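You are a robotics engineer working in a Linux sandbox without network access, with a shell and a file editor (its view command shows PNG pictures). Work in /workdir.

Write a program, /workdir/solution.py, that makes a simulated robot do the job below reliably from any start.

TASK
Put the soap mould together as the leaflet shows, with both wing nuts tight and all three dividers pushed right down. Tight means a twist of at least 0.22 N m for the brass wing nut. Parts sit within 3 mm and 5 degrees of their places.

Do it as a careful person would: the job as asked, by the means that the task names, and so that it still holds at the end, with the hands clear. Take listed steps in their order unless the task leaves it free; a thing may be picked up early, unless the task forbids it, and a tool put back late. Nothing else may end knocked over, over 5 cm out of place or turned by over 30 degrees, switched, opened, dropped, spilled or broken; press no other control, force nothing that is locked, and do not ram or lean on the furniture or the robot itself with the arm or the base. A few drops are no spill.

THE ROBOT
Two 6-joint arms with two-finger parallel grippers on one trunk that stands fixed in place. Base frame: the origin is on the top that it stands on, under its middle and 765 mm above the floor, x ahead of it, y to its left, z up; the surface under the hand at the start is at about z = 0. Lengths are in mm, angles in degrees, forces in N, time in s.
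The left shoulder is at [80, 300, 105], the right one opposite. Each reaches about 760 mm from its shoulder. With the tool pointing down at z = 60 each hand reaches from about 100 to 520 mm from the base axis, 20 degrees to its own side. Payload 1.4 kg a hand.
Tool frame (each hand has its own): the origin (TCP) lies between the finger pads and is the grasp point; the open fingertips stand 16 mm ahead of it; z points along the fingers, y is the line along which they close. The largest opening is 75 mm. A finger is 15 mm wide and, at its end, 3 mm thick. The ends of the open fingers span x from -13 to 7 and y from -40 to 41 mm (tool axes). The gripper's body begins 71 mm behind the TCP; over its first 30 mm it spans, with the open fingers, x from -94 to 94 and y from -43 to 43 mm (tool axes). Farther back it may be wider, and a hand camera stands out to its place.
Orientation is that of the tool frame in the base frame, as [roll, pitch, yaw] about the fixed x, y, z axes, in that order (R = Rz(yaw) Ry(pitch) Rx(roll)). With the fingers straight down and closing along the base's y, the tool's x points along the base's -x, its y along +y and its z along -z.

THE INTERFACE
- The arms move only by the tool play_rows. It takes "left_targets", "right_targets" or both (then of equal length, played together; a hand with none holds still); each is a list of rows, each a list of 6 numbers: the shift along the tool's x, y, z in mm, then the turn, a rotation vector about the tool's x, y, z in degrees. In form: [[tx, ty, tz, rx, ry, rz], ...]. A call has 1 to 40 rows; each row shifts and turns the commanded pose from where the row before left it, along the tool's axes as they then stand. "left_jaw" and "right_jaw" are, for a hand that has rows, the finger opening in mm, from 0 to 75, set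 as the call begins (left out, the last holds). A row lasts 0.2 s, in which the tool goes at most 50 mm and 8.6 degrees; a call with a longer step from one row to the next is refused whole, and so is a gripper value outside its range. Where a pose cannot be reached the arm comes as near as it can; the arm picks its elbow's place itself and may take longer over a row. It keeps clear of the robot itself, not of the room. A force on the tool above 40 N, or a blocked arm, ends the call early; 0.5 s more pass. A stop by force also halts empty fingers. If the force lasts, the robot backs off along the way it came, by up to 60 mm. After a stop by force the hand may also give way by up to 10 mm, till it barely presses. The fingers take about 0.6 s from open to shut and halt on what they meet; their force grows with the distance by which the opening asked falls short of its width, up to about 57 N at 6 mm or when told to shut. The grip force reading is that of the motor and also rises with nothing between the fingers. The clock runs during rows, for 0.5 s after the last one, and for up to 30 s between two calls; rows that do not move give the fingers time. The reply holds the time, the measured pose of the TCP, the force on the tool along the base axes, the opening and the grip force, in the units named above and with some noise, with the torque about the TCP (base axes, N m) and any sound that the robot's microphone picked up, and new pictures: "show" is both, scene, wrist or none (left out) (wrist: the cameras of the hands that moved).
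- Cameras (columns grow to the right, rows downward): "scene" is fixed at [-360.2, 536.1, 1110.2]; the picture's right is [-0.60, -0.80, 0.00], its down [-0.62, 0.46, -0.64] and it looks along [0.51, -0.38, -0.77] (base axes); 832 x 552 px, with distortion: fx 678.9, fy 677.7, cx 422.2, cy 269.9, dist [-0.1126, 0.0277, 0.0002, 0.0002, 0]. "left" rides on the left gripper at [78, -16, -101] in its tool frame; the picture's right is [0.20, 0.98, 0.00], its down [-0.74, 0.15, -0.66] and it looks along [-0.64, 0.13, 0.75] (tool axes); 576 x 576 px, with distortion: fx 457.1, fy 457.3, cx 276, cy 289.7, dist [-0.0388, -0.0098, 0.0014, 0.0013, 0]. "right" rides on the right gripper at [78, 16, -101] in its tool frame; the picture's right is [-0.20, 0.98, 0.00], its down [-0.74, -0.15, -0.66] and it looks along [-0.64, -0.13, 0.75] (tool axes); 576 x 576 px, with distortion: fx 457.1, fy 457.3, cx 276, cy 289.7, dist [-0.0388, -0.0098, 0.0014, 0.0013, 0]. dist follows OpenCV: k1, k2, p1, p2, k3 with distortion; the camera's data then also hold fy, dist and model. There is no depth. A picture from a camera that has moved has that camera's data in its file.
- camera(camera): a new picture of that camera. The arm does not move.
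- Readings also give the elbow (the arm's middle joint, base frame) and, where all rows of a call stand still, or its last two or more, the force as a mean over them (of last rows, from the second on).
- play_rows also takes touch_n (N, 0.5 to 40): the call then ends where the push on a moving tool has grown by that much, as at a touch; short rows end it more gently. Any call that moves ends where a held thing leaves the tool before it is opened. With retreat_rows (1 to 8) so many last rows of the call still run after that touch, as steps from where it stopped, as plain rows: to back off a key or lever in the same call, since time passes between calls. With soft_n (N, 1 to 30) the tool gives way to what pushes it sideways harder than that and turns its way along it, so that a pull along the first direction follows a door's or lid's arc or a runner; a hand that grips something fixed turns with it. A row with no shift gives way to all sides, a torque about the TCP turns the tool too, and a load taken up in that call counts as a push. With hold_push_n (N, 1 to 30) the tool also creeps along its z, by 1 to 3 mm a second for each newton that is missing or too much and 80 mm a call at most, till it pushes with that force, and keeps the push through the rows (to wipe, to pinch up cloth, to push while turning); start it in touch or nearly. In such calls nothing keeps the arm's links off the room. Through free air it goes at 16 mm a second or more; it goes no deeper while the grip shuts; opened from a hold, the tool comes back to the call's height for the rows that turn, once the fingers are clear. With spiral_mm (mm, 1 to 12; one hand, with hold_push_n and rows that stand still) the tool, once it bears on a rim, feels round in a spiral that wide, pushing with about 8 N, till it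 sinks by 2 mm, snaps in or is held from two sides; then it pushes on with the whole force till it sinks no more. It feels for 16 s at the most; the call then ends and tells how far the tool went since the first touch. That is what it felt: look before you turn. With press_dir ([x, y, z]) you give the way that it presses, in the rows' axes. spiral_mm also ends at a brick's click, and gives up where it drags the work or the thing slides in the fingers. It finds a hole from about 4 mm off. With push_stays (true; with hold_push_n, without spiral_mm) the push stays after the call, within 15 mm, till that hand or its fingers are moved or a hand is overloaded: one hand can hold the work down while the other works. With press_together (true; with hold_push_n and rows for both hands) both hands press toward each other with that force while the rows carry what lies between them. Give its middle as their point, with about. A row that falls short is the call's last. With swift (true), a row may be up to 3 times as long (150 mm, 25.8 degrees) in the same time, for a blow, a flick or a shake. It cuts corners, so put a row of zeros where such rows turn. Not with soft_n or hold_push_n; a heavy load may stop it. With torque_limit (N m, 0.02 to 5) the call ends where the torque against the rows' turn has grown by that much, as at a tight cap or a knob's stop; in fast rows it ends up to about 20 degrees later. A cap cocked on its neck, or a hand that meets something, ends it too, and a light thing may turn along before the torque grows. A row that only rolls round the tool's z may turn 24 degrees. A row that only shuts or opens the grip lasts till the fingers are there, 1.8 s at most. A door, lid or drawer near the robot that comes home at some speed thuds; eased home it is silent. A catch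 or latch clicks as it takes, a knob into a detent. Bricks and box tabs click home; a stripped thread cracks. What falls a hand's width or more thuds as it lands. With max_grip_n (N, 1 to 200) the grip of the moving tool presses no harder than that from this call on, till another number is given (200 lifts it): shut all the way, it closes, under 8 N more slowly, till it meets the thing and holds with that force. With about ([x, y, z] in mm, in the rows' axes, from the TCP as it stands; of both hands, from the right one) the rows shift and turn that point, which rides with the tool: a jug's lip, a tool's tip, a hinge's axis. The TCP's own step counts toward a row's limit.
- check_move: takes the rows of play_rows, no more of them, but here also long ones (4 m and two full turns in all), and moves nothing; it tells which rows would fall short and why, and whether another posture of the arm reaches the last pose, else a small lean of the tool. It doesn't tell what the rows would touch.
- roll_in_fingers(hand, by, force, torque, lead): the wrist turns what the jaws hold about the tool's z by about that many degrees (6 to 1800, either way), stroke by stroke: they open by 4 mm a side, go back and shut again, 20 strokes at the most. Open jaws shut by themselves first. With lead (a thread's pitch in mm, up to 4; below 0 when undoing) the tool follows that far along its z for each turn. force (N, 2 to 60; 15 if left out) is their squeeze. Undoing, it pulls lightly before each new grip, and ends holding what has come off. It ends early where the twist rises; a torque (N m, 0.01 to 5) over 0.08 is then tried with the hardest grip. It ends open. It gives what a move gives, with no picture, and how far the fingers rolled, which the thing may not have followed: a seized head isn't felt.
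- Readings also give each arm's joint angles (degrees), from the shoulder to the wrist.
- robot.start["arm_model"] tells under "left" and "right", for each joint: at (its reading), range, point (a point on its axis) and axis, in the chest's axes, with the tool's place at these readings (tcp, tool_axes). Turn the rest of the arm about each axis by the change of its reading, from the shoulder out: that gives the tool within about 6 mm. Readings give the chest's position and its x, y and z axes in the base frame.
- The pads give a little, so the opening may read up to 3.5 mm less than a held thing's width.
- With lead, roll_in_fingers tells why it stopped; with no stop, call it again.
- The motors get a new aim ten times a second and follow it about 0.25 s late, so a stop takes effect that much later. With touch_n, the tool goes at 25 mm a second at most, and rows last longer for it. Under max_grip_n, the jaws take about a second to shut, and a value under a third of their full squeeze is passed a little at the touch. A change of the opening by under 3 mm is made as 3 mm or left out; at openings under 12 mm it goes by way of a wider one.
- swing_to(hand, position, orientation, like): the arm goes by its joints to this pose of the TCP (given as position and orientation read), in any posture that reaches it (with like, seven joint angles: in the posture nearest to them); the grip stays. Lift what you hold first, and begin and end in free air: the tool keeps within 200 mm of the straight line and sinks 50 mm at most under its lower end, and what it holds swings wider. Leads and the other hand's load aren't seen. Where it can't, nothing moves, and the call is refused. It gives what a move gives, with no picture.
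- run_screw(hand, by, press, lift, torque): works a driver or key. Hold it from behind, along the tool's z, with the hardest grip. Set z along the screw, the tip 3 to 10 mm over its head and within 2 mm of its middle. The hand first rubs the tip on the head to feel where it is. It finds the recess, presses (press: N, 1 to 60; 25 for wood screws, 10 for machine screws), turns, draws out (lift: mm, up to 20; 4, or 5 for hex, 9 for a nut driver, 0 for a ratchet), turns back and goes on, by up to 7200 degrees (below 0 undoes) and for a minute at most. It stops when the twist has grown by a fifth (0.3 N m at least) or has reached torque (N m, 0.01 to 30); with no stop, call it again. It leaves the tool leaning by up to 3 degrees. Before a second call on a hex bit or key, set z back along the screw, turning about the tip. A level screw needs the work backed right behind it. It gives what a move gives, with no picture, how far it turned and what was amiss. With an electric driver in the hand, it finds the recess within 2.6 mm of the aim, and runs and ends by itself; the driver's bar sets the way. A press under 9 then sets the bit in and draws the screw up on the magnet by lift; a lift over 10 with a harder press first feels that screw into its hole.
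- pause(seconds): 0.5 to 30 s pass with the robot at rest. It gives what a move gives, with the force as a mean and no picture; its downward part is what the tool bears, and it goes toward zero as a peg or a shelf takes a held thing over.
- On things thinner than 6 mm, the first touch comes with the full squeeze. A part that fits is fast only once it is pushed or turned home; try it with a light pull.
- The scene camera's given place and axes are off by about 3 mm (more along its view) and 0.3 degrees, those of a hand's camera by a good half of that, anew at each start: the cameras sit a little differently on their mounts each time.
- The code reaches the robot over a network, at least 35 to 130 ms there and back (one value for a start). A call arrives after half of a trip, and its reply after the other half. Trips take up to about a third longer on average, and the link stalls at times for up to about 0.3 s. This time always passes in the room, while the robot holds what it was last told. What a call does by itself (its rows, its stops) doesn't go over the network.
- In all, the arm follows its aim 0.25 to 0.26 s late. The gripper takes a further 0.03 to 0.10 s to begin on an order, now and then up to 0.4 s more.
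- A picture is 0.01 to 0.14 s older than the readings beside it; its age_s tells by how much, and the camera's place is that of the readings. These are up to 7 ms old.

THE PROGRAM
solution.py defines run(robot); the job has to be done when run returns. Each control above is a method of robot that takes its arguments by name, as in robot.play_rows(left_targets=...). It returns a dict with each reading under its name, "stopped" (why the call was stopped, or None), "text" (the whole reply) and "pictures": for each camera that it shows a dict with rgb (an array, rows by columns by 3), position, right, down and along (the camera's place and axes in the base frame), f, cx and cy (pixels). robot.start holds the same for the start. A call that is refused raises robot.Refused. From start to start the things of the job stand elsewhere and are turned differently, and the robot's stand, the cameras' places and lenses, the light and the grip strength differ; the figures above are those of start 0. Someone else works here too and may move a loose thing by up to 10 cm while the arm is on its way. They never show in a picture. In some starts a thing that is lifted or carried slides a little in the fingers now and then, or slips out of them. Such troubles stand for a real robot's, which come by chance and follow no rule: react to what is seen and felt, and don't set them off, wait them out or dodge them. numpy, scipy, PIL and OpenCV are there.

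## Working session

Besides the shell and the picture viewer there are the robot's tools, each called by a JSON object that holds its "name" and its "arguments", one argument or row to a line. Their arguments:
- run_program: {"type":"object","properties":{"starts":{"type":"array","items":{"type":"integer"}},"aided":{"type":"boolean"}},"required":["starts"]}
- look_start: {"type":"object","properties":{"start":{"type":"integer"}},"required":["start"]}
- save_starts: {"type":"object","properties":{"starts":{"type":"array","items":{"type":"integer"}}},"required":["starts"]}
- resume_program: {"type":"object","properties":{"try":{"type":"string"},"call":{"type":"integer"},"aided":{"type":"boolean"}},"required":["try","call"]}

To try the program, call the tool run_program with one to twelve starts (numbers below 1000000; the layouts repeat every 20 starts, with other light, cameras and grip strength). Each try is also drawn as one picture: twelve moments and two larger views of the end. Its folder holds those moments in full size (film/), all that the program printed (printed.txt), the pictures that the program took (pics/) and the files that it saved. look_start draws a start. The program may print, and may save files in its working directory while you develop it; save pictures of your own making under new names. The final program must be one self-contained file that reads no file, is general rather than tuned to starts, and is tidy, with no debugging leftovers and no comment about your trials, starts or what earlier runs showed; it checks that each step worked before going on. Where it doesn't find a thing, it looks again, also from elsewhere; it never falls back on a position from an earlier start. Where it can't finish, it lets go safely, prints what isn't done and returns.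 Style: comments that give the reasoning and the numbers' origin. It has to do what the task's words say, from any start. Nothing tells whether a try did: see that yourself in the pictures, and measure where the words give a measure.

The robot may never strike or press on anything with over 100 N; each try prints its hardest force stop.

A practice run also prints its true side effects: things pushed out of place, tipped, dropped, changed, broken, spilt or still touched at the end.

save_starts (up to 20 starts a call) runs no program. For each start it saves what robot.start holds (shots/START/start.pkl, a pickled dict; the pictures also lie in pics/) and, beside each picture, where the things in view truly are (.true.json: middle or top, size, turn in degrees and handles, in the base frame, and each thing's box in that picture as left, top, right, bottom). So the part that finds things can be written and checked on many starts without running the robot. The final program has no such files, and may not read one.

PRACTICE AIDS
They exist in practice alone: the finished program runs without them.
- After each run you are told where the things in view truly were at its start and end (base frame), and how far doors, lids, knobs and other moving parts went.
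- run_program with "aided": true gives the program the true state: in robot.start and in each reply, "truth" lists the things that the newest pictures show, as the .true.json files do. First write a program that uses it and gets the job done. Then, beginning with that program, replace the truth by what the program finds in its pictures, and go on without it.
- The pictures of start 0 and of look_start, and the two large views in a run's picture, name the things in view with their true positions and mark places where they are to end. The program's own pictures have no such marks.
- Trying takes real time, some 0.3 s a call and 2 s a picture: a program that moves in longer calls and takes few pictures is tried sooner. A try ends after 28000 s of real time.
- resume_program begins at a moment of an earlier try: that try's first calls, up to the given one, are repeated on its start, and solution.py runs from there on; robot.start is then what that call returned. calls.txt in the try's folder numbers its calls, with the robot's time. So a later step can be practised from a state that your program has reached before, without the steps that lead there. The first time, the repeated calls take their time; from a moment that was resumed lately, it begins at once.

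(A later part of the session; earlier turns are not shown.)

View /workdir/v/a.png

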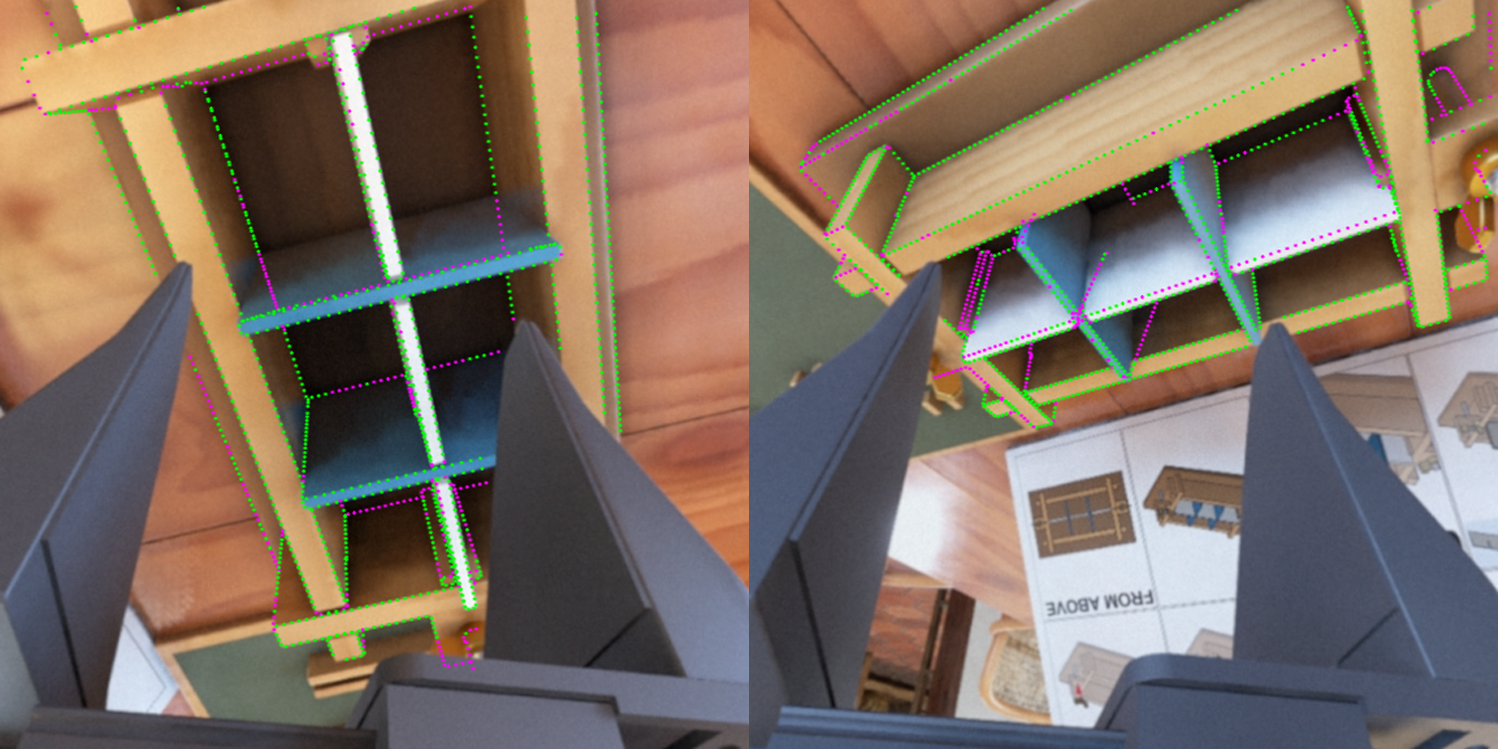

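```bash
cd /workdir && cat src/30_shapes.py
```

```text
# ----------------------------------------------------------------------------
# Shapes, as unions of convex pieces. The sizes are measured on the parts by
# fitting their edges in close pictures. Each part's frame has z = 0 at its
# foot, x along its length and y across it.
# ----------------------------------------------------------------------------

def box(xs, ys, zs):
    return np.array(list(itertools.product(xs, ys, zs)), float)


def both(half, middle=0.0):
    return middle - half, middle + half


def circle(x, y, z, radius, count=20):
    a = np.linspace(0, 2 * np.pi, count + 1)
    return np.c_[x + radius * np.cos(a), y + radius * np.sin(a), z + 0 * a]


def rod(x, y, radius, zs, count=20):
    return np.vstack([circle(x, y, z, radius, count)[:-1] for z in zs])


def comb(length, thickness, height, slots, width, span):
    """A plate with slots of that width, which reach over span in z."""
    ys = both(thickness / 2)
    xs = [-length / 2] + [x for s in slots for x in both(width / 2, s)] + [length / 2]
    spine = (0, span[0]) if span[0] > 0 else (span[1], height)
    return [box(both(length / 2), ys, spine)] + [box(xs[i:i + 2], ys, span) for i in range(0, len(xs), 2)]


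def hull_edges(hull):
    """(from, to, normal, normal) for the edges of a convex hull, without its faces' diagonals."""
    for i, neighbours in enumerate(hull.neighbors):
        for j in neighbours[neighbours > i]:
            m, n = hull.equations[[i, j], :3]
            if m @ n < 0.9999:
                a, b = np.intersect1d(hull.simplices[i], hull.simplices[j])
                yield hull.points[a], hull.points[b], m, n


COLOURS = ("wood", "felt", "blue", "white", "brass")


class Shape:
    """Convex pieces, with points along the edges that a picture can show.

    marks are lines that lie on a face, like the rim of a hole: (points, normal).
    """

    def __init__(self, pieces, marks=(), step=3.0, colour="wood"):
        self.pieces = pieces
        self.corners = np.vstack(pieces)
        self.middle = (self.corners.min(0) + self.corners.max(0)) / 2
        self.radius = norm(self.corners - self.middle, axis=1).max()
        hulls = [ConvexHull(p) for p in pieces]
        faces = [np.unique(h.equations.round(5), axis=0) for h in hulls]
        self.planes = np.vstack(faces)
        self.first_plane = np.cumsum([0] + [len(f) for f in faces[:-1]])
        edges = [e for h in hulls for e in hull_edges(h)]
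        edges += [(a, b, n, n) for line, n in marks for a, b in zip(line, line[1:])]
        a, b, m, n = np.array(edges, float).transpose(1, 0, 2)
        counts = np.ceil(norm(b - a, axis=1) / step).astype(int)
        edge = np.repeat(np.arange(len(a)), counts)
        along = np.concatenate([(np.arange(c) + 0.5) / c for c in counts])
        points = a[edge] + along[:, None] * (b - a)[edge]
        m, n = m[edge], n[edge]
        # An edge is real where an odd number of the four quarters round it is
        # solid; with an even number it is a seam in a face, or buried.
        solid = sum(self.depth(points + 0.03 * d) > 0 for d in (m - n, n - m, m + n))
        cosine = (m * n).sum(1)
        keep = (solid % 2 == 0) | (cosine > 0.9999)
        self.points, self.edge = points[keep], edge[keep]
        self.tangents = unit(b - a)[self.edge]
        self.normals = np.stack([m, n], 1)[keep]
        # Facets under 35 degrees apart stand for a round surface.
        self.rounded = ((cosine > 0.82) & (cosine < 0.9999))[keep]
        self.spacing = (norm(b - a, axis=1) / counts)[self.edge]
        self.skin = self.scatter(hulls, 400 if self.radius > 150 else 160)
        self.colours = np.full(len(self.skin), COLOURS.index(colour))

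    def scatter(self, hulls, count):
        """Points strewn evenly over the surface, at which a picture should have the shape's colour."""
        random = np.random.default_rng(0)
        triangles = np.concatenate([h.points[h.simplices] for h in hulls])
        normals = np.concatenate([h.equations[:, :3] for h in hulls])
        areas = norm(np.cross(triangles[:, 1] - triangles[:, 0], triangles[:, 2] - triangles[:, 0]), axis=1)
        i = random.choice(len(areas), 4 * count, p=areas / areas.sum())
        points = np.einsum("nj,njk->nk", random.dirichlet((1, 1, 1), len(i)), triangles[i])
        return points[self.depth(points + 0.1 * normals[i]) < 0][:count]

    def depth(self, points):
        """How far inside the shape the points lie (negative: outside)."""
        heights = points @ self.planes[:, :3].T + self.planes[:, 3]
        return -np.maximum.reduceat(heights, self.first_plane, -1).min(-1)

    def hides(self, eye, points, slack=0.25):
        """Which points the shape hides from the eye; slack spares those on its surface."""
        slope = (points - eye) @ self.planes[:, :3].T
        slope[slope == 0] = 1e-9
        t = -(self.planes[:, :3] @ eye + self.planes[:, 3] + slack) / slope
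        enter = np.maximum.reduceat(np.where(slope < 0, t, 0), self.first_plane, 1)
        leave = np.minimum.reduceat(np.where(slope > 0, t, 1), self.first_plane, 1)
        return (np.maximum(enter, 0) < np.minimum(leave, 1)).any(1)

    def turned_over(self, axis):
        """Half a turn about its middle."""
        return shift(*self.middle) @ turn(axis, 180) @ shift(*-self.middle)

    def facing(self, eye):
        """The edge points that can show from there; round surfaces show only their outline."""
        front = np.einsum("nfk,nk->nf", self.normals, eye - self.points) > 0
        return np.flatnonzero(np.where(self.rounded, front[:, 0] != front[:, 1], front.any(1)))


UP = (0.0, 0.0, 1.0)
BASE_TOP, GROOVE_FLOOR, GROOVE_Y = 20.0, 16.0, 51.2
STUD_X, STUD_TOP = 122.3, 92.0
NOTCH_X, SLOT_X = 99.2, 31.1
WALL_TOP = 76.0                 # of the sides and ends, once in the mould
BOARD_TOP = 8.0
WING_TIP = (22.7, 15.7)         # radius and height of a wing's outermost point
NUT_BITES, PITCH = 7.3, 1.25    # a nut slides down the stud to that far over the lug; the thread is M8
NUT_LYING = 117.0               # the tilt at which a nut rests on its boss and both wings


def base_shape():
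    """It is 280 x 170, but its rounded edges show 0.4 mm further in."""
    length, width = 139.6, 84.6
    groove, upper = both(6.35, GROOVE_Y), (GROOVE_FLOOR, BASE_TOP)
    pieces = [box(both(length), both(width), (0.5, GROOVE_FLOOR)), box(both(length), both(groove[0]), upper)]
    for s in (-1, 1):
        pieces += [box(both(length), (s * groove[1], s * width), upper), rod(s * STUD_X, 0, 3.9, (BASE_TOP, STUD_TOP - 1))]
        pieces += [box((t * 120.9, t * length), (s * groove[0], s * groove[1]), upper) for t in (-1, 1)]
    return Shape(pieces)


def end_shape():
    """The lug lies toward -y, the two ribs toward +y."""
    lug = box(both(14.75), (-37, -6), (44, 56))
    ribs = [box((s * 2.45, s * 7.45), (6, 10), (0, 54)) for s in (-1, 1)]
    plate = comb(150, 12, 56, both(GROOVE_Y), 12.8, (0, 29))
    return Shape(plate + [lug] + ribs, [(circle(0, NOTCH_X - STUD_X, 56, 4.7, 12), UP)])


def nut_shape():
    """z is the thread's axis and the wings lie along x."""
    wing = ((7.9, 4), (19.5, 8.5), WING_TIP, (20, 22.5), (12, 21.8), (7.9, 13))
    wings = [np.array([(s * r, y, z) for r, z in wing for y in both(2.25)]) for s in (-1, 1)]
    bore = [(circle(0, 0, 11, 4.3, 12), UP), (circle(0, 0, 0, 4.3, 12), (0, 0, -1))]
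    return Shape([rod(0, 0, 8.8, (0, 11))] + wings, bore, step=1.5, colour="brass")


def board_shape(racks):
    """A felt board with racks, each two rails: (x, y, length, gap)."""
    rails = [box(both(length / 2, x), (y + s * gap / 2, y + s * (gap / 2 + 6.2)), (BOARD_TOP, 23))
             for x, y, length, gap in racks for s in (-1, 1)]
    felt = np.array([(132.2 * x, 102.2 * y, BOARD_TOP) for x, y in ((1, 1), (-1, 1), (-1, -1), (1, -1), (1, 1))])
    shape = Shape([box(both(140), both(110), (0, BOARD_TOP))] + rails, [(felt, UP)])
    shape.colours[(np.abs(shape.skin) < felt[0] + 0.01).all(1)] = COLOURS.index("felt")
    return shape


def leaflet_shape():
    """A panel that leans back; it is cut into strips so that a map of heights shows the slope."""
    zs = np.linspace(0, 265, 12)
    return Shape([np.array([(x, y, z) for z in pair for x in both(210) for y in both(2, 94 - 0.575 * z)])
                  for pair in zip(zs, zs[1:])], step=8.0, colour="white")


# Where the parts stand on their boards.
LEFT_RACKS = {"side": [(0, 0), (0, 70)], "long": [(0, -70)]}
RIGHT_RACKS = {"end": [(40, 75), (40, 5)], "short": [(-60, -78), (65, -78)]}

SHAPES = {
    "base": base_shape(),
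    "side": Shape(comb(240, 12, 60, both(NOTCH_X), 13, (32, 60))),
    "end": end_shape(),
    "long": Shape(comb(185, 4, 68, both(SLOT_X), 4.7, (34, 68)), colour="white"),
    "short": Shape(comb(88.5, 4, 68, [0], 4.8, (0, 34)), colour="blue"),
    "nut": nut_shape(),
    "left board": board_shape([(x, y, 140, 12.3) for x, y in LEFT_RACKS["side"]]
                              + [(x, y, 120, 4.3) for x, y in LEFT_RACKS["long"]]),
    "right board": board_shape([(x + d, y, 15.6, 12.7) for x, y in RIGHT_RACKS["end"] for d in both(28.2)]
                               + [(x, y, 70, 4.5) for x, y in RIGHT_RACKS["short"]]),
    "leaflet": leaflet_shape(),
}

# The tilts about its length at which a part can come to rest: standing, lying, and leaning on something.
# The other things only stand.
RESTS = {"side": [(0, 180), (90,), (45, 70, 110, 135)],
         "end": [(0, 180), (55, -90), (-50, 90, -130)],
         "long": [(0,), (90,), (30, 60, 120, 150)],
         "short": [(0,), (90,), (30, 60, 120, 150)],
         "nut": [(0, 180), (65, 90, NUT_LYING)]}

# The robot's own outline. A finger (that on +y, its pad at y = 0) has at each
# z its back x, the y of its inner face and the y of its outer face.
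FINGER_FRONT = 4.4
FINGER_TIP = 17.0
FINGER_PROFILE = ((FINGER_TIP, -6, 0.3, 1.8), (15, -9, 0.3, 3.5), (1, -21.4, 0.4, 6.2), (-9, -30.6, 1.1, 8),
                  (-19, -39.7, 1.7, 12), (-34, -53.6, 2.7, 18.4), (-50, -70, 3, 24), (-71, -94, 3, 29))
FINGER = [np.array([(x, y, z) for z, back, *ys in pair for x in (back, FINGER_FRONT) for y in ys])
          for pair in zip(FINGER_PROFILE, FINGER_PROFILE[1:])]
PALM = [box((-94, 8), both(45), (-92, -66)), rod(-44, 0, 31, (-200, -92), 8)]
MAST = [rod(0, 0, 45, (0, 100), 12), np.vstack([circle(0, 0, 75, 26), circle(-162, 0, 545, 26)]),
        box((-190, -65), both(55), (540, 715))]
FOOT_PLATES = [box(both(36, 60), both(104, 300 * side), (0, 20)) for side in (-1, 1)]


def hand_pieces(opening):
    return [(p + (0, opening / 2, 0)) * (1, s, 1) for p in FINGER for s in (-1, 1)] + PALM


def camera_pieces(side):
    """The camera's case behind its lens, and the bracket that carries it."""
    return [box((65, 105), both(22, -16 * side), (-132, -88)), box((-15, 70), both(18), (-135, -112))]


def arm_balls(frames):
    """Centres and radii of balls that cover the arm from its foot to the wrist, whose motor stands out."""
    def point(link, *xyz):
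        return apply(frames[link], np.array([xyz], float))[..., 0, :]

    links = ((point(0, 0, 0, 0), point(1, 0, 0, 0), 3, 48), (point(1, 0, 0, 0), point(2, 0, 0, 0), 8, 42),
             (point(2, FOREARM[0], 0, 0), point(3, 0, 0, 0), 8, 38), (point(3, 0, 0, 0), point(4, 0, 0, 0), 2, 45),
             (point(3, -66, 0, 70), point(4, 0, 0, 0), 1, 46))
    centres = [a + (b - a) * t for a, b, count, _ in links for t in np.linspace(0, 1, count)]
    return np.stack(centres, -2), np.array([r for _, _, count, r in links for _ in range(count)], float)
```

```bash
cd /workdir && cat dev/x40.py; cat dev/ed.py; (bash dev/sm.sh 034; bash dev/sm.sh 036) | sed -E 's/( \([0-9]+ moved [a-z]+\))+/ (m)/g' | cut -c1-330
```

```text
# chaos: lets sides and dividers fall once, at a random point of their first carry
_move = Arm.move
_C = {}
def _chaos(self, aims, jaw=None, **o):
    if 'rng' not in _C:
        _C['rng'] = r = np.random.default_rng(int(self.robot.start['pictures']['scene']['rgb'].sum()) + SEED)
        _C['todo'] = [k for k, p in KINDS if r.random() < p]; dev('CHAOS', _C['todo'])
    if self.load and self.load.kind in _C['todo'] and traceback.extract_stack(limit=2)[0].name == 'travel':
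        _C['todo'].remove(self.load.kind); k = max(1, int(len(aims) * _C['rng'].uniform(0.05, 0.9)))
        _move(self, aims[:k], jaw, **o)
        self.robot.play_rows(**{self.name + '_targets': [[0] * 6], self.name + '_jaw': self.limb.opening + 8})
        self.robot.play_rows(**{self.name + '_targets': [[0] * 6], self.name + '_jaw': 0})
        dev('TROUBLE', 'the DROP', self.load.kind, k, len(aims))
        return _move(self, [self.aim])
    return _move(self, aims, jaw, **o)
Arm.move = _chaos
SEED, KINDS = 0, (('side', .45), ('long', .5), ('short', .9))
def sub(p,a,b):
    p='/workdir/src/'+[f for f in __import__('os').listdir('/workdir/src') if f.startswith(str(p))][0]
    s=open(p).read(); assert s.count(a)==1,(p,a,s.count(a)); open(p,'w').write(s.replace(a,b))
def cut(p,a,z,b):
    "replace from a up to (not including) z; z=None: to the end"
    p='/workdir/src/'+[f for f in __import__('os').listdir('/workdir/src') if f.startswith(str(p))][0]
    s=open(p).read(); assert s.count(a)==1,(p,a,s.count(a)); i=s.index(a); j=len(s) if z is None else s.index(z,i+1); open(p,'w').write(s[:i]+b+s[j:])
20:  Lsi0. Lsi0.1 Ren2 (m) {136 the held thing left the tool; the commanded pose i} [136 end slipped from the fingers] Ren4.1 Len7.1 Lnu8 [232 nut has shifted] Lnu8 [235 nut has shifted] Rnu25w44/12>w17/76>. {405 the held thing left the tool; the commanded pose i} [405 right arm was stopped: stopped in]T02 Rnu25w44/17>w17/82.T02
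21:  Lsi0. Lsi0. Ren2. Ren14_ Len1. Rnu7 [216 right arm fell short] Lnu14 [220 left arm finds no free way] Rnu19w44/17_ Rnu0w44/11.T02 Rnu24w10/1>w44/56. {484 the force on the tool passed its limit at 40 N (th} [484 left arm was stopped: stopped in]T02 Llo1 (m).6P Rsh7. Rsh5.PP 1032s 2113s
22:  Lsi0. Lsi0. Ren2 {128 the held thing left the tool; the commanded pose i} [128 end slipped from the fingers] Ren2.1 Ren14_ Len1. Rnu0w44/11.2T02 Rnu26w10/9>w44/48.T02 Llo0.1 {539 the force on the tool passed its limit at 41 N (th}P Rsh7.1 Rsh4.1PP 963s 2031s
23:  Lsi0. Lsi0. Ren2. Ren5.6 Rnu25w10/2>w44/56.T02 Rnu24 [373 nut isn't where it was] Rnu24 [393 nut isn't where it was] Rnu24 [413 nut isn't where it was] Rnu24 [434 nut isn't where it was] Rnu24 [454 nut isn't where it was] Rnu24 [473 nut isn't where it was] Rnu24 [491 nut isn't where it was] Rnu24 [510 nut isn't where it was
24:  Lsi0. Lsi0. Ren2. Ren14_ Len1. Rnu23w44/8>w17/51.T02 PUSH@362 {384 the arm was blocked (arm near the other arm); the } [384 left arm was stopped: stopped in] Rnu35w10/33>w44/50.T02 Llo0.P Rsh6.pP Rsh3.PP 1039s 2103s
25:  Lsi1. Lsi0. Ren2. Ren14_ Len1. Rnu6w44/36.T02 Rnu24w44/9>w17/76.T02 Llo1.P Rsh6. Rsh6.PP 850s 1825s
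26:  Lsi0. Lsi0. Ren2. Ren15_ Len2. Rnu24w44/25>w17/55.T02 Rnu25w44/33>w17/76.T02 Llo1.P Rsh6.6 Rsh4.PP 952s 2026s
28:  Lsi0.1 Lsi0. Ren2. Ren5. Rnu10w44/35.T02 Rnu25w10/1>w44/58.T02 Llo0.P Rsh5. Rsh3.PP 817s 1757s
23:  Lsi0 (m) [81 DROP side 6 24] [82 side slipped from the fingers] Lsi2 [102 side isn't where it was] [125 way to bring the side to] [129 way to bring the side to] [133 way to bring the side to] [137 way to bring the side to] [141 way to bring the side to] [145 way to bring the side to] [149 way to bring the side to] [153 way 
27:  Lsi0. Lsi0. Ren2. Ren14_ Len1. Rnu13 [214 nut has shifted] Rnu23w44/13>w17/67.T02 Rnu24w10/5>w44/51.T02 Llo1 (m) [514 DROP long 12 19] [515 long slipped from the fingers] Llo21>.P Rsh7 (m) [625 DROP short 10 20] [626 short slipped from the fingers] Rsh5. Lsh3. PUSH@711 Lsh27>.PP 1214s 2145s
29:  (m) Lsi0w12/0 (m) [84 DROP side 11 21] [85 side slipped from the fingers] [94 way to bring the side to] [98 way to bring the side to] [102 way to bring the side to] [106 way to bring the side to] [110 way to bring the side to] [114 way to bring the side to] [118 way to bring the side to] [122 way to bring the side to] [126 
30:  Lsi0. Lsi0.1 Ren2. Ren14_ Len1. Rnu22w44/11>w17/81.T02 Rnu26w10/19>w44/59.T02 Llo0 (m) [508 DROP long 12 19] [509 long slipped from the fingers] [687 long is lost] Llo2 [717 long holds the fingers 0.0 mm] [898 long is lost] Llo2 [913 left arm finds no free way] Llo2 [913 left arm finds no free way] Llo2 [913 left arm finds 
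31:  Lsi0 (m) [64 DROP side 17 25] [65 side slipped from the fingers] Lsi0. [108 way to bring the side to] [112 way to bring the side to] [116 way to bring the side to] [120 way to bring the side to] [124 way to bring the side to] [128 way to bring the side to] [132 way to bring the side to] [136 way to bring the side to] [140 w
32:  (m) Lsi0w12/0 (m) [64 DROP side 8 23] [65 side slipped from the fingers] Lsi0.1 PUSH@107 PUSH@124 PUSH@142 (m) PUSH@173 (m) PUSH@193 [198 left arm finds no free way] PUSH@198 [200 left arm finds no free way] PUSH@200 [202 left arm finds no free way] PUSH@202 [204 left arm finds no free way] [204 way to bring the side to] PU
33:  Lsi0 (m) [61 DROP side 18 21] [62 side slipped from the fingers] Lsi26 [75 side isn't where it was] Lsi34 [82 side isn't where it was] Lsi25 [92 side isn't where it was] Lsi28 [101 side isn't where it was] PUSH@106 (m) PUSH@121 (m) Lsi0. PUSH@170 (m) [192 way to bring the side to] [196 way to bring the side to] [200 way to 
34:  Lsi0 (m) [63 DROP side 3 23] [64 side slipped from the fingers] (m) Lsi0 (m). Lsi0. Ren2. Ren14_ Len1. Rnu0w44/11.T02 Rnu25w10/20>w44/44.T02 Llo0.P Rsh7 (m) [565 DROP short 2 17] [566 short slipped from the fingers] Rsh29>.2 Rsh18>>.PPP 1146s 2142s
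35:  Lsi0 (m) [67 DROP side 1 23] [68 side slipped from the fingers] Lsi0. Lsi0. Ren2 {156 the held thing left the tool; the commanded pose i} [156 end slipped from the fingers] Ren2. Ren15 [210 end twisted in the fingers] {213 the held thing left the tool; the commanded pose i} [213 end slipped from the fingers] Len23_ [240 lef
36:  (m) Lsi0w12/0. Lsi0 [145 side doesn't go in].5 Ren2. Ren14_ Len1. Rnu25w10/17>w44/63_ Rnu0w44/11.T02 Rnu28w10/1 [473 nut has slid in the fingers] Rnu25w10/18>w44/62.T02 Llo0 (m) [631 DROP long 6 21] [632 long slipped from the fingers] [641 way to bring the long to] [645 way to bring the long to] [649 way to bring the long t
```

```bash
cd /workdir && cat src/10_geometry.py src/20_kinematics.py; cat dev/fake.py
```

```text
import collections
import contextlib
import functools
import itertools
import re

import cv2
import numpy as np
from scipy.spatial import ConvexHull
from scipy.spatial.transform import Rotation


# ----------------------------------------------------------------------------
# Poses. Lengths are in mm, angles in degrees; a pose is a 4 x 4 matrix, and
# the helpers take stacks of them too.
# ----------------------------------------------------------------------------

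X, Y, Z = 0, 1, 2
RAD = np.pi / 180
norm = np.linalg.norm


def shift(x=0.0, y=0.0, z=0.0):
    offset = np.stack(np.broadcast_arrays(x, y, z), -1)
    T = np.zeros(offset.shape[:-1] + (4, 4)) + np.eye(4)
    T[..., :3, 3] = offset
    return T


def turn(axis, degrees):
    a = np.radians(degrees)
    i, j = (axis + 1) % 3, (axis + 2) % 3
    T = np.zeros(np.shape(a) + (4, 4)) + np.eye(4)
    T[..., i, i] = T[..., j, j] = np.cos(a)
    T[..., j, i] = np.sin(a)
    T[..., i, j] = -np.sin(a)
    return T


def inverse(T):
    out = np.array(T)
    out[..., :3, :3] = np.swapaxes(T[..., :3, :3], -1, -2)
    out[..., :3, 3:] = -out[..., :3, :3] @ T[..., :3, 3:]
    return out


def apply(T, points):
    """Points (n x 3) carried by a pose, or by each pose of a stack."""
    return points @ np.swapaxes(T[..., :3, :3], -1, -2) + T[..., None, :3, 3]


def to_pose(vector):
    """The pose for a shift and a rotation vector, as in a row of play_rows."""
    v = np.asarray(vector, float)
    T = shift(v[..., 0], v[..., 1], v[..., 2])
    R = Rotation.from_rotvec(v[..., 3:].reshape(-1, 3) * RAD).as_matrix()
    T[..., :3, :3] = R.reshape(v.shape[:-1] + (3, 3))
    return T


def to_vector(T):
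    r = Rotation.from_matrix(T[..., :3, :3].reshape(-1, 3, 3)).as_rotvec() / RAD
    return np.concatenate([T[..., :3, 3], r.reshape(T.shape[:-2] + (3,))], -1)


def between(A, B, fractions):
    """Poses on the straight way from A to B."""
    return A @ to_pose(np.multiply.outer(fractions, to_vector(inverse(A) @ B)))


def apart(A, B):
    """Distance and angle between two poses."""
    v = to_vector(inverse(A) @ B)
    return norm(v[..., :3], axis=-1), norm(v[..., 3:], axis=-1)


def adjoint(T):
    """Turns a small motion in the axes of T into the same motion in the outer axes."""
    R = T[:3, :3]
    A = np.zeros((6, 6))
    A[:3, :3] = A[3:, 3:] = R
    A[:3, 3:] = np.cross(T[:3, 3], R.T).T * RAD
    return A


def unit(v):
    return v / np.maximum(norm(v, axis=-1, keepdims=True), 1e-9)


def grid(*axes):
    """All combinations of the given values, one array for each argument."""
    return [a.ravel() for a in np.meshgrid(*axes, indexing="ij")]


def yaw_of(T):
    return np.degrees(np.arctan2(T[..., 1, 0], T[..., 0, 0]))


def tilt_of(T):
    return np.degrees(np.arccos(np.clip(T[..., 2, 2], -1, 1)))


# ----------------------------------------------------------------------------
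# Kinematics. Link lengths and ranges are those of robot.start["arm_model"],
# squared up so that joints 2 to 4 are parallel and axes 5 and 6 meet, which
# gives the joint angles in closed form. side is +1 (left) or -1 (right).
# ----------------------------------------------------------------------------

LOWER = np.array([-148.0, -88, 2, -88, 2, -118])
UPPER = np.array([173.0, 118, 175, 88, 178, 118])
SHOULDER = (20.0, 0.0, 105.0)
UPPER_ARM = 264.0
FOREARM = (-60.2, 0.0, 245.2)
WRIST = 74.5
HAND = shift(44.1, 0, 166)
DOWN = turn(Y, 180)             # fingers straight down, closing along y


def foot(side):
    return shift(60, 300 * side, 0)


def chain(side, q):
    """The frames behind each of the six joints, and last the tool's."""
    q = np.moveaxis(np.asarray(q, float), -1, 0)
    steps = [foot(side) @ turn(Z, -side * q[0]),
             shift(*SHOULDER) @ turn(Y, q[1]),
             shift(z=UPPER_ARM) @ turn(Y, q[2]),
             shift(*FOREARM) @ turn(Y, q[3]),
             shift(z=WRIST) @ turn(X, -side * (q[4] - 90)),
             turn(Z, -side * q[5]),
             HAND]
    return list(itertools.accumulate(steps, np.matmul))


def joint_motions(side, frames):
    """6 x 6: how the hand moves, in the outer axes, for a degree of each joint."""
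    axes = ((Z, -side), (Y, 1), (Y, 1), (Y, 1), (X, -side), (Z, -side))
    return np.array([sign * adjoint(F)[:, 3 + k] for F, (k, sign) in zip(frames, axes)]).T


def solve_joints(side, T):
    """Joint angles (elbow up) for tool poses; NaN where the arm is too short."""
    W = inverse(foot(side)) @ T @ inverse(HAND)
    heading = np.degrees(np.arctan2(W[..., 1, 3], W[..., 0, 3]))
    W = inverse(shift(*SHOULDER)) @ turn(Z, -heading) @ W
    pitch = np.degrees(np.arctan2(W[..., 0, 2], W[..., 2, 2])) % 360
    sway = np.degrees(np.arcsin(np.clip(-W[..., 1, 2], -1, 1)))
    roll = np.degrees(np.arctan2(W[..., 1, 0], W[..., 1, 1]))
    x = W[..., 0, 3] - WRIST * np.sin(pitch * RAD)
    z = W[..., 2, 3] - WRIST * np.cos(pitch * RAD)
    a, b = UPPER_ARM, norm(FOREARM)
    cosine = (x * x + z * z - a * a - b * b) / (2 * a * b)
    bend = np.arccos(np.where(np.abs(cosine) < 1, cosine, np.nan))
    q2 = np.degrees(np.arctan2(x, z) - np.arctan2(b * np.sin(bend), a + b * np.cos(bend)))
    q3 = np.degrees(bend - np.arctan2(FOREARM[0], FOREARM[2]))
    return np.stack([-side * heading, q2, q3, pitch - q2 - q3, 90 - side * sway, -side * roll], -1)


def joint_margin(q):
    """Degrees left to the nearest end of a joint's range (negative: out of reach)."""
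    return np.nan_to_num(np.minimum(q - LOWER, UPPER - q).min(-1), nan=-180.0)

# fake.py start [drop kind tilt y]: the whole job on a kinematic stand-in, to catch plain errors
import os; os.environ.setdefault('OPENBLAS_NUM_THREADS','1')
exec(open('/workdir/dev/sim0.py').read())
def dev(*a):
    if a[0] in('TROUBLE','tight') or os.environ.get('V') and a[0].strip() not in('move','stroke','lower'): print(R.n,*[x.round(1) if isinstance(x,np.ndarray) else x for x in a],flush=True)
class R:
    n=0; width={'left':0,'right':0}; turned=0; seq=''
    class Refused(Exception): pass
    def __init__(s,k):
        s.start=pickle.load(open(f'/workdir/shots/{k}/start.pkl','rb')); s.r=dict(s.start,stopped=None); s.T={}
    def play_rows(s,**kw):
        R.n+=1; s.r['stopped']=None
        for h in('left','right'):
            if h+'_targets' not in kw: continue
            T=s.T.get(h,job.world.limbs[h].read); rows=np.array(kw[h+'_targets']); k=3 if kw.get('swift') else 1
            assert len(rows)<=40 and norm(rows[:,:3],axis=1).max()<=50*k and norm(rows[:,3:],axis=1).max()<=8.6*k,(rows,k)
            for r in rows: T=T@to_pose(r)
            s.T[h]=T; s.r[h+'_position']=T[:3,3]; s.r[h+'_orientation']=Rotation.from_matrix(T[:3,:3]).as_euler('xyz',degrees=True)
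            if h+'_jaw' in kw: s.r[h+'_opening']=kw[h+'_jaw'] or R.width[h]-1
            if 'torque_limit' in kw: R.turned+=1
            s.r[h+'_wrist_torque']=[0,0,0.5 if R.turned%5==0 else 0]
            if 'torque_limit' in kw and R.turned%5 in (0,4): s.r['stopped']='torque'
        return s.r
    def check_move(s,**kw): R.n+=1; return {'text':''}
    def camera(s,camera): R.n+=1; return {'pictures':s.start['pictures']}
    def pause(s,**kw): return s.r
class V:
    def __init__(s,*a): pass
World.view=lambda s,*a:V()
def _see(s,view,watch=()):
    for b in watch:
        if b.parent is s.base and not b.home and not b.fast:
            S=np.concatenate(seats_of(b.kind)); b.place(s.base,S[np.argmin(sum(apart(S,b.relative())))],np.zeros(6))
    return {b:(np.float64(50),np.float64(.7)) for b in s.known()}
World.see=_see
TRUE={}
def _add(s,name,p,near): s.body.place(None,TRUE[s.body],np.zeros(6)); s.views.append(0); return len(s.views)
Hunt.add=_add
_seize,_down,_hover,_run=Job.seize,Job.set_down,Job.hover,Screwing.run
def seize(s,part,hold,*a): R.width[hold.arm.name]=hold.width; R.seq+=' %s%s%.0f'%(hold.arm.name[0].upper(),part.kind[:2],hold.width); return _seize(s,part,hold,*a)
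def down(s,arm,place):
    part=arm.load; _down(s,arm,place); m=apply(place,part.shape.middle[None])[0]
    t=tilt_of(place); lay(s.world,part,m[:2],yaw_of(place),0 if t<45 and part.kind in('nut','side','end') else np.sign(place[2,1]+1e-9)*90); TRUE[part]=part.pose()
DROP=sys.argv[2:]
def hover(s,arm,seat):
    r=_hover(s,arm,seat); part=arm.load
    if DROP and DROP[1]==part.kind:
        mode,_,tilt,y=DROP; DROP.clear(); keep=part.parent,part.local; B=s.world.base.pose()
        lay(s.world,part,apply(B,np.array([[0,float(y),0]]))[0,:2],yaw_of(B)+3,float(tilt)); TRUE[part]=part.pose(); part.place(*keep,np.zeros(6))
        s.robot.r[arm.name+'_opening']=0 if mode=='drop' else 2
    return r

def srun(s): s.note(s.state()[0],3); R.width[s.arm.name]=45.4; s.nut.fast=True; return _run(s)
Job.seize,Job.set_down,Job.hover,Screwing.run=seize,down,hover,srun
for k in map(int,sys.argv[1].split(',')):
    t=time.time(); R.n=0; R.seq=''; DROP[:]=sys.argv[2:]; job=Job(R(k)); w,_=setup(k,'side',90)
    for a,b in zip(job.world.bodies,w.bodies):
        if b.parent is None: a.place(None,b.pose(),np.zeros(6))
        a.known=a.kind!='nut'; TRUE[a]=b.pose()
    job.surveyed=True; Job.survey=lambda s:s.park()
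    job.park(); job.run(); print(k,'calls',R.n,'open',job.open_steps(),R.seq,'%.0fs'%(time.time()-t),flush=True)
```

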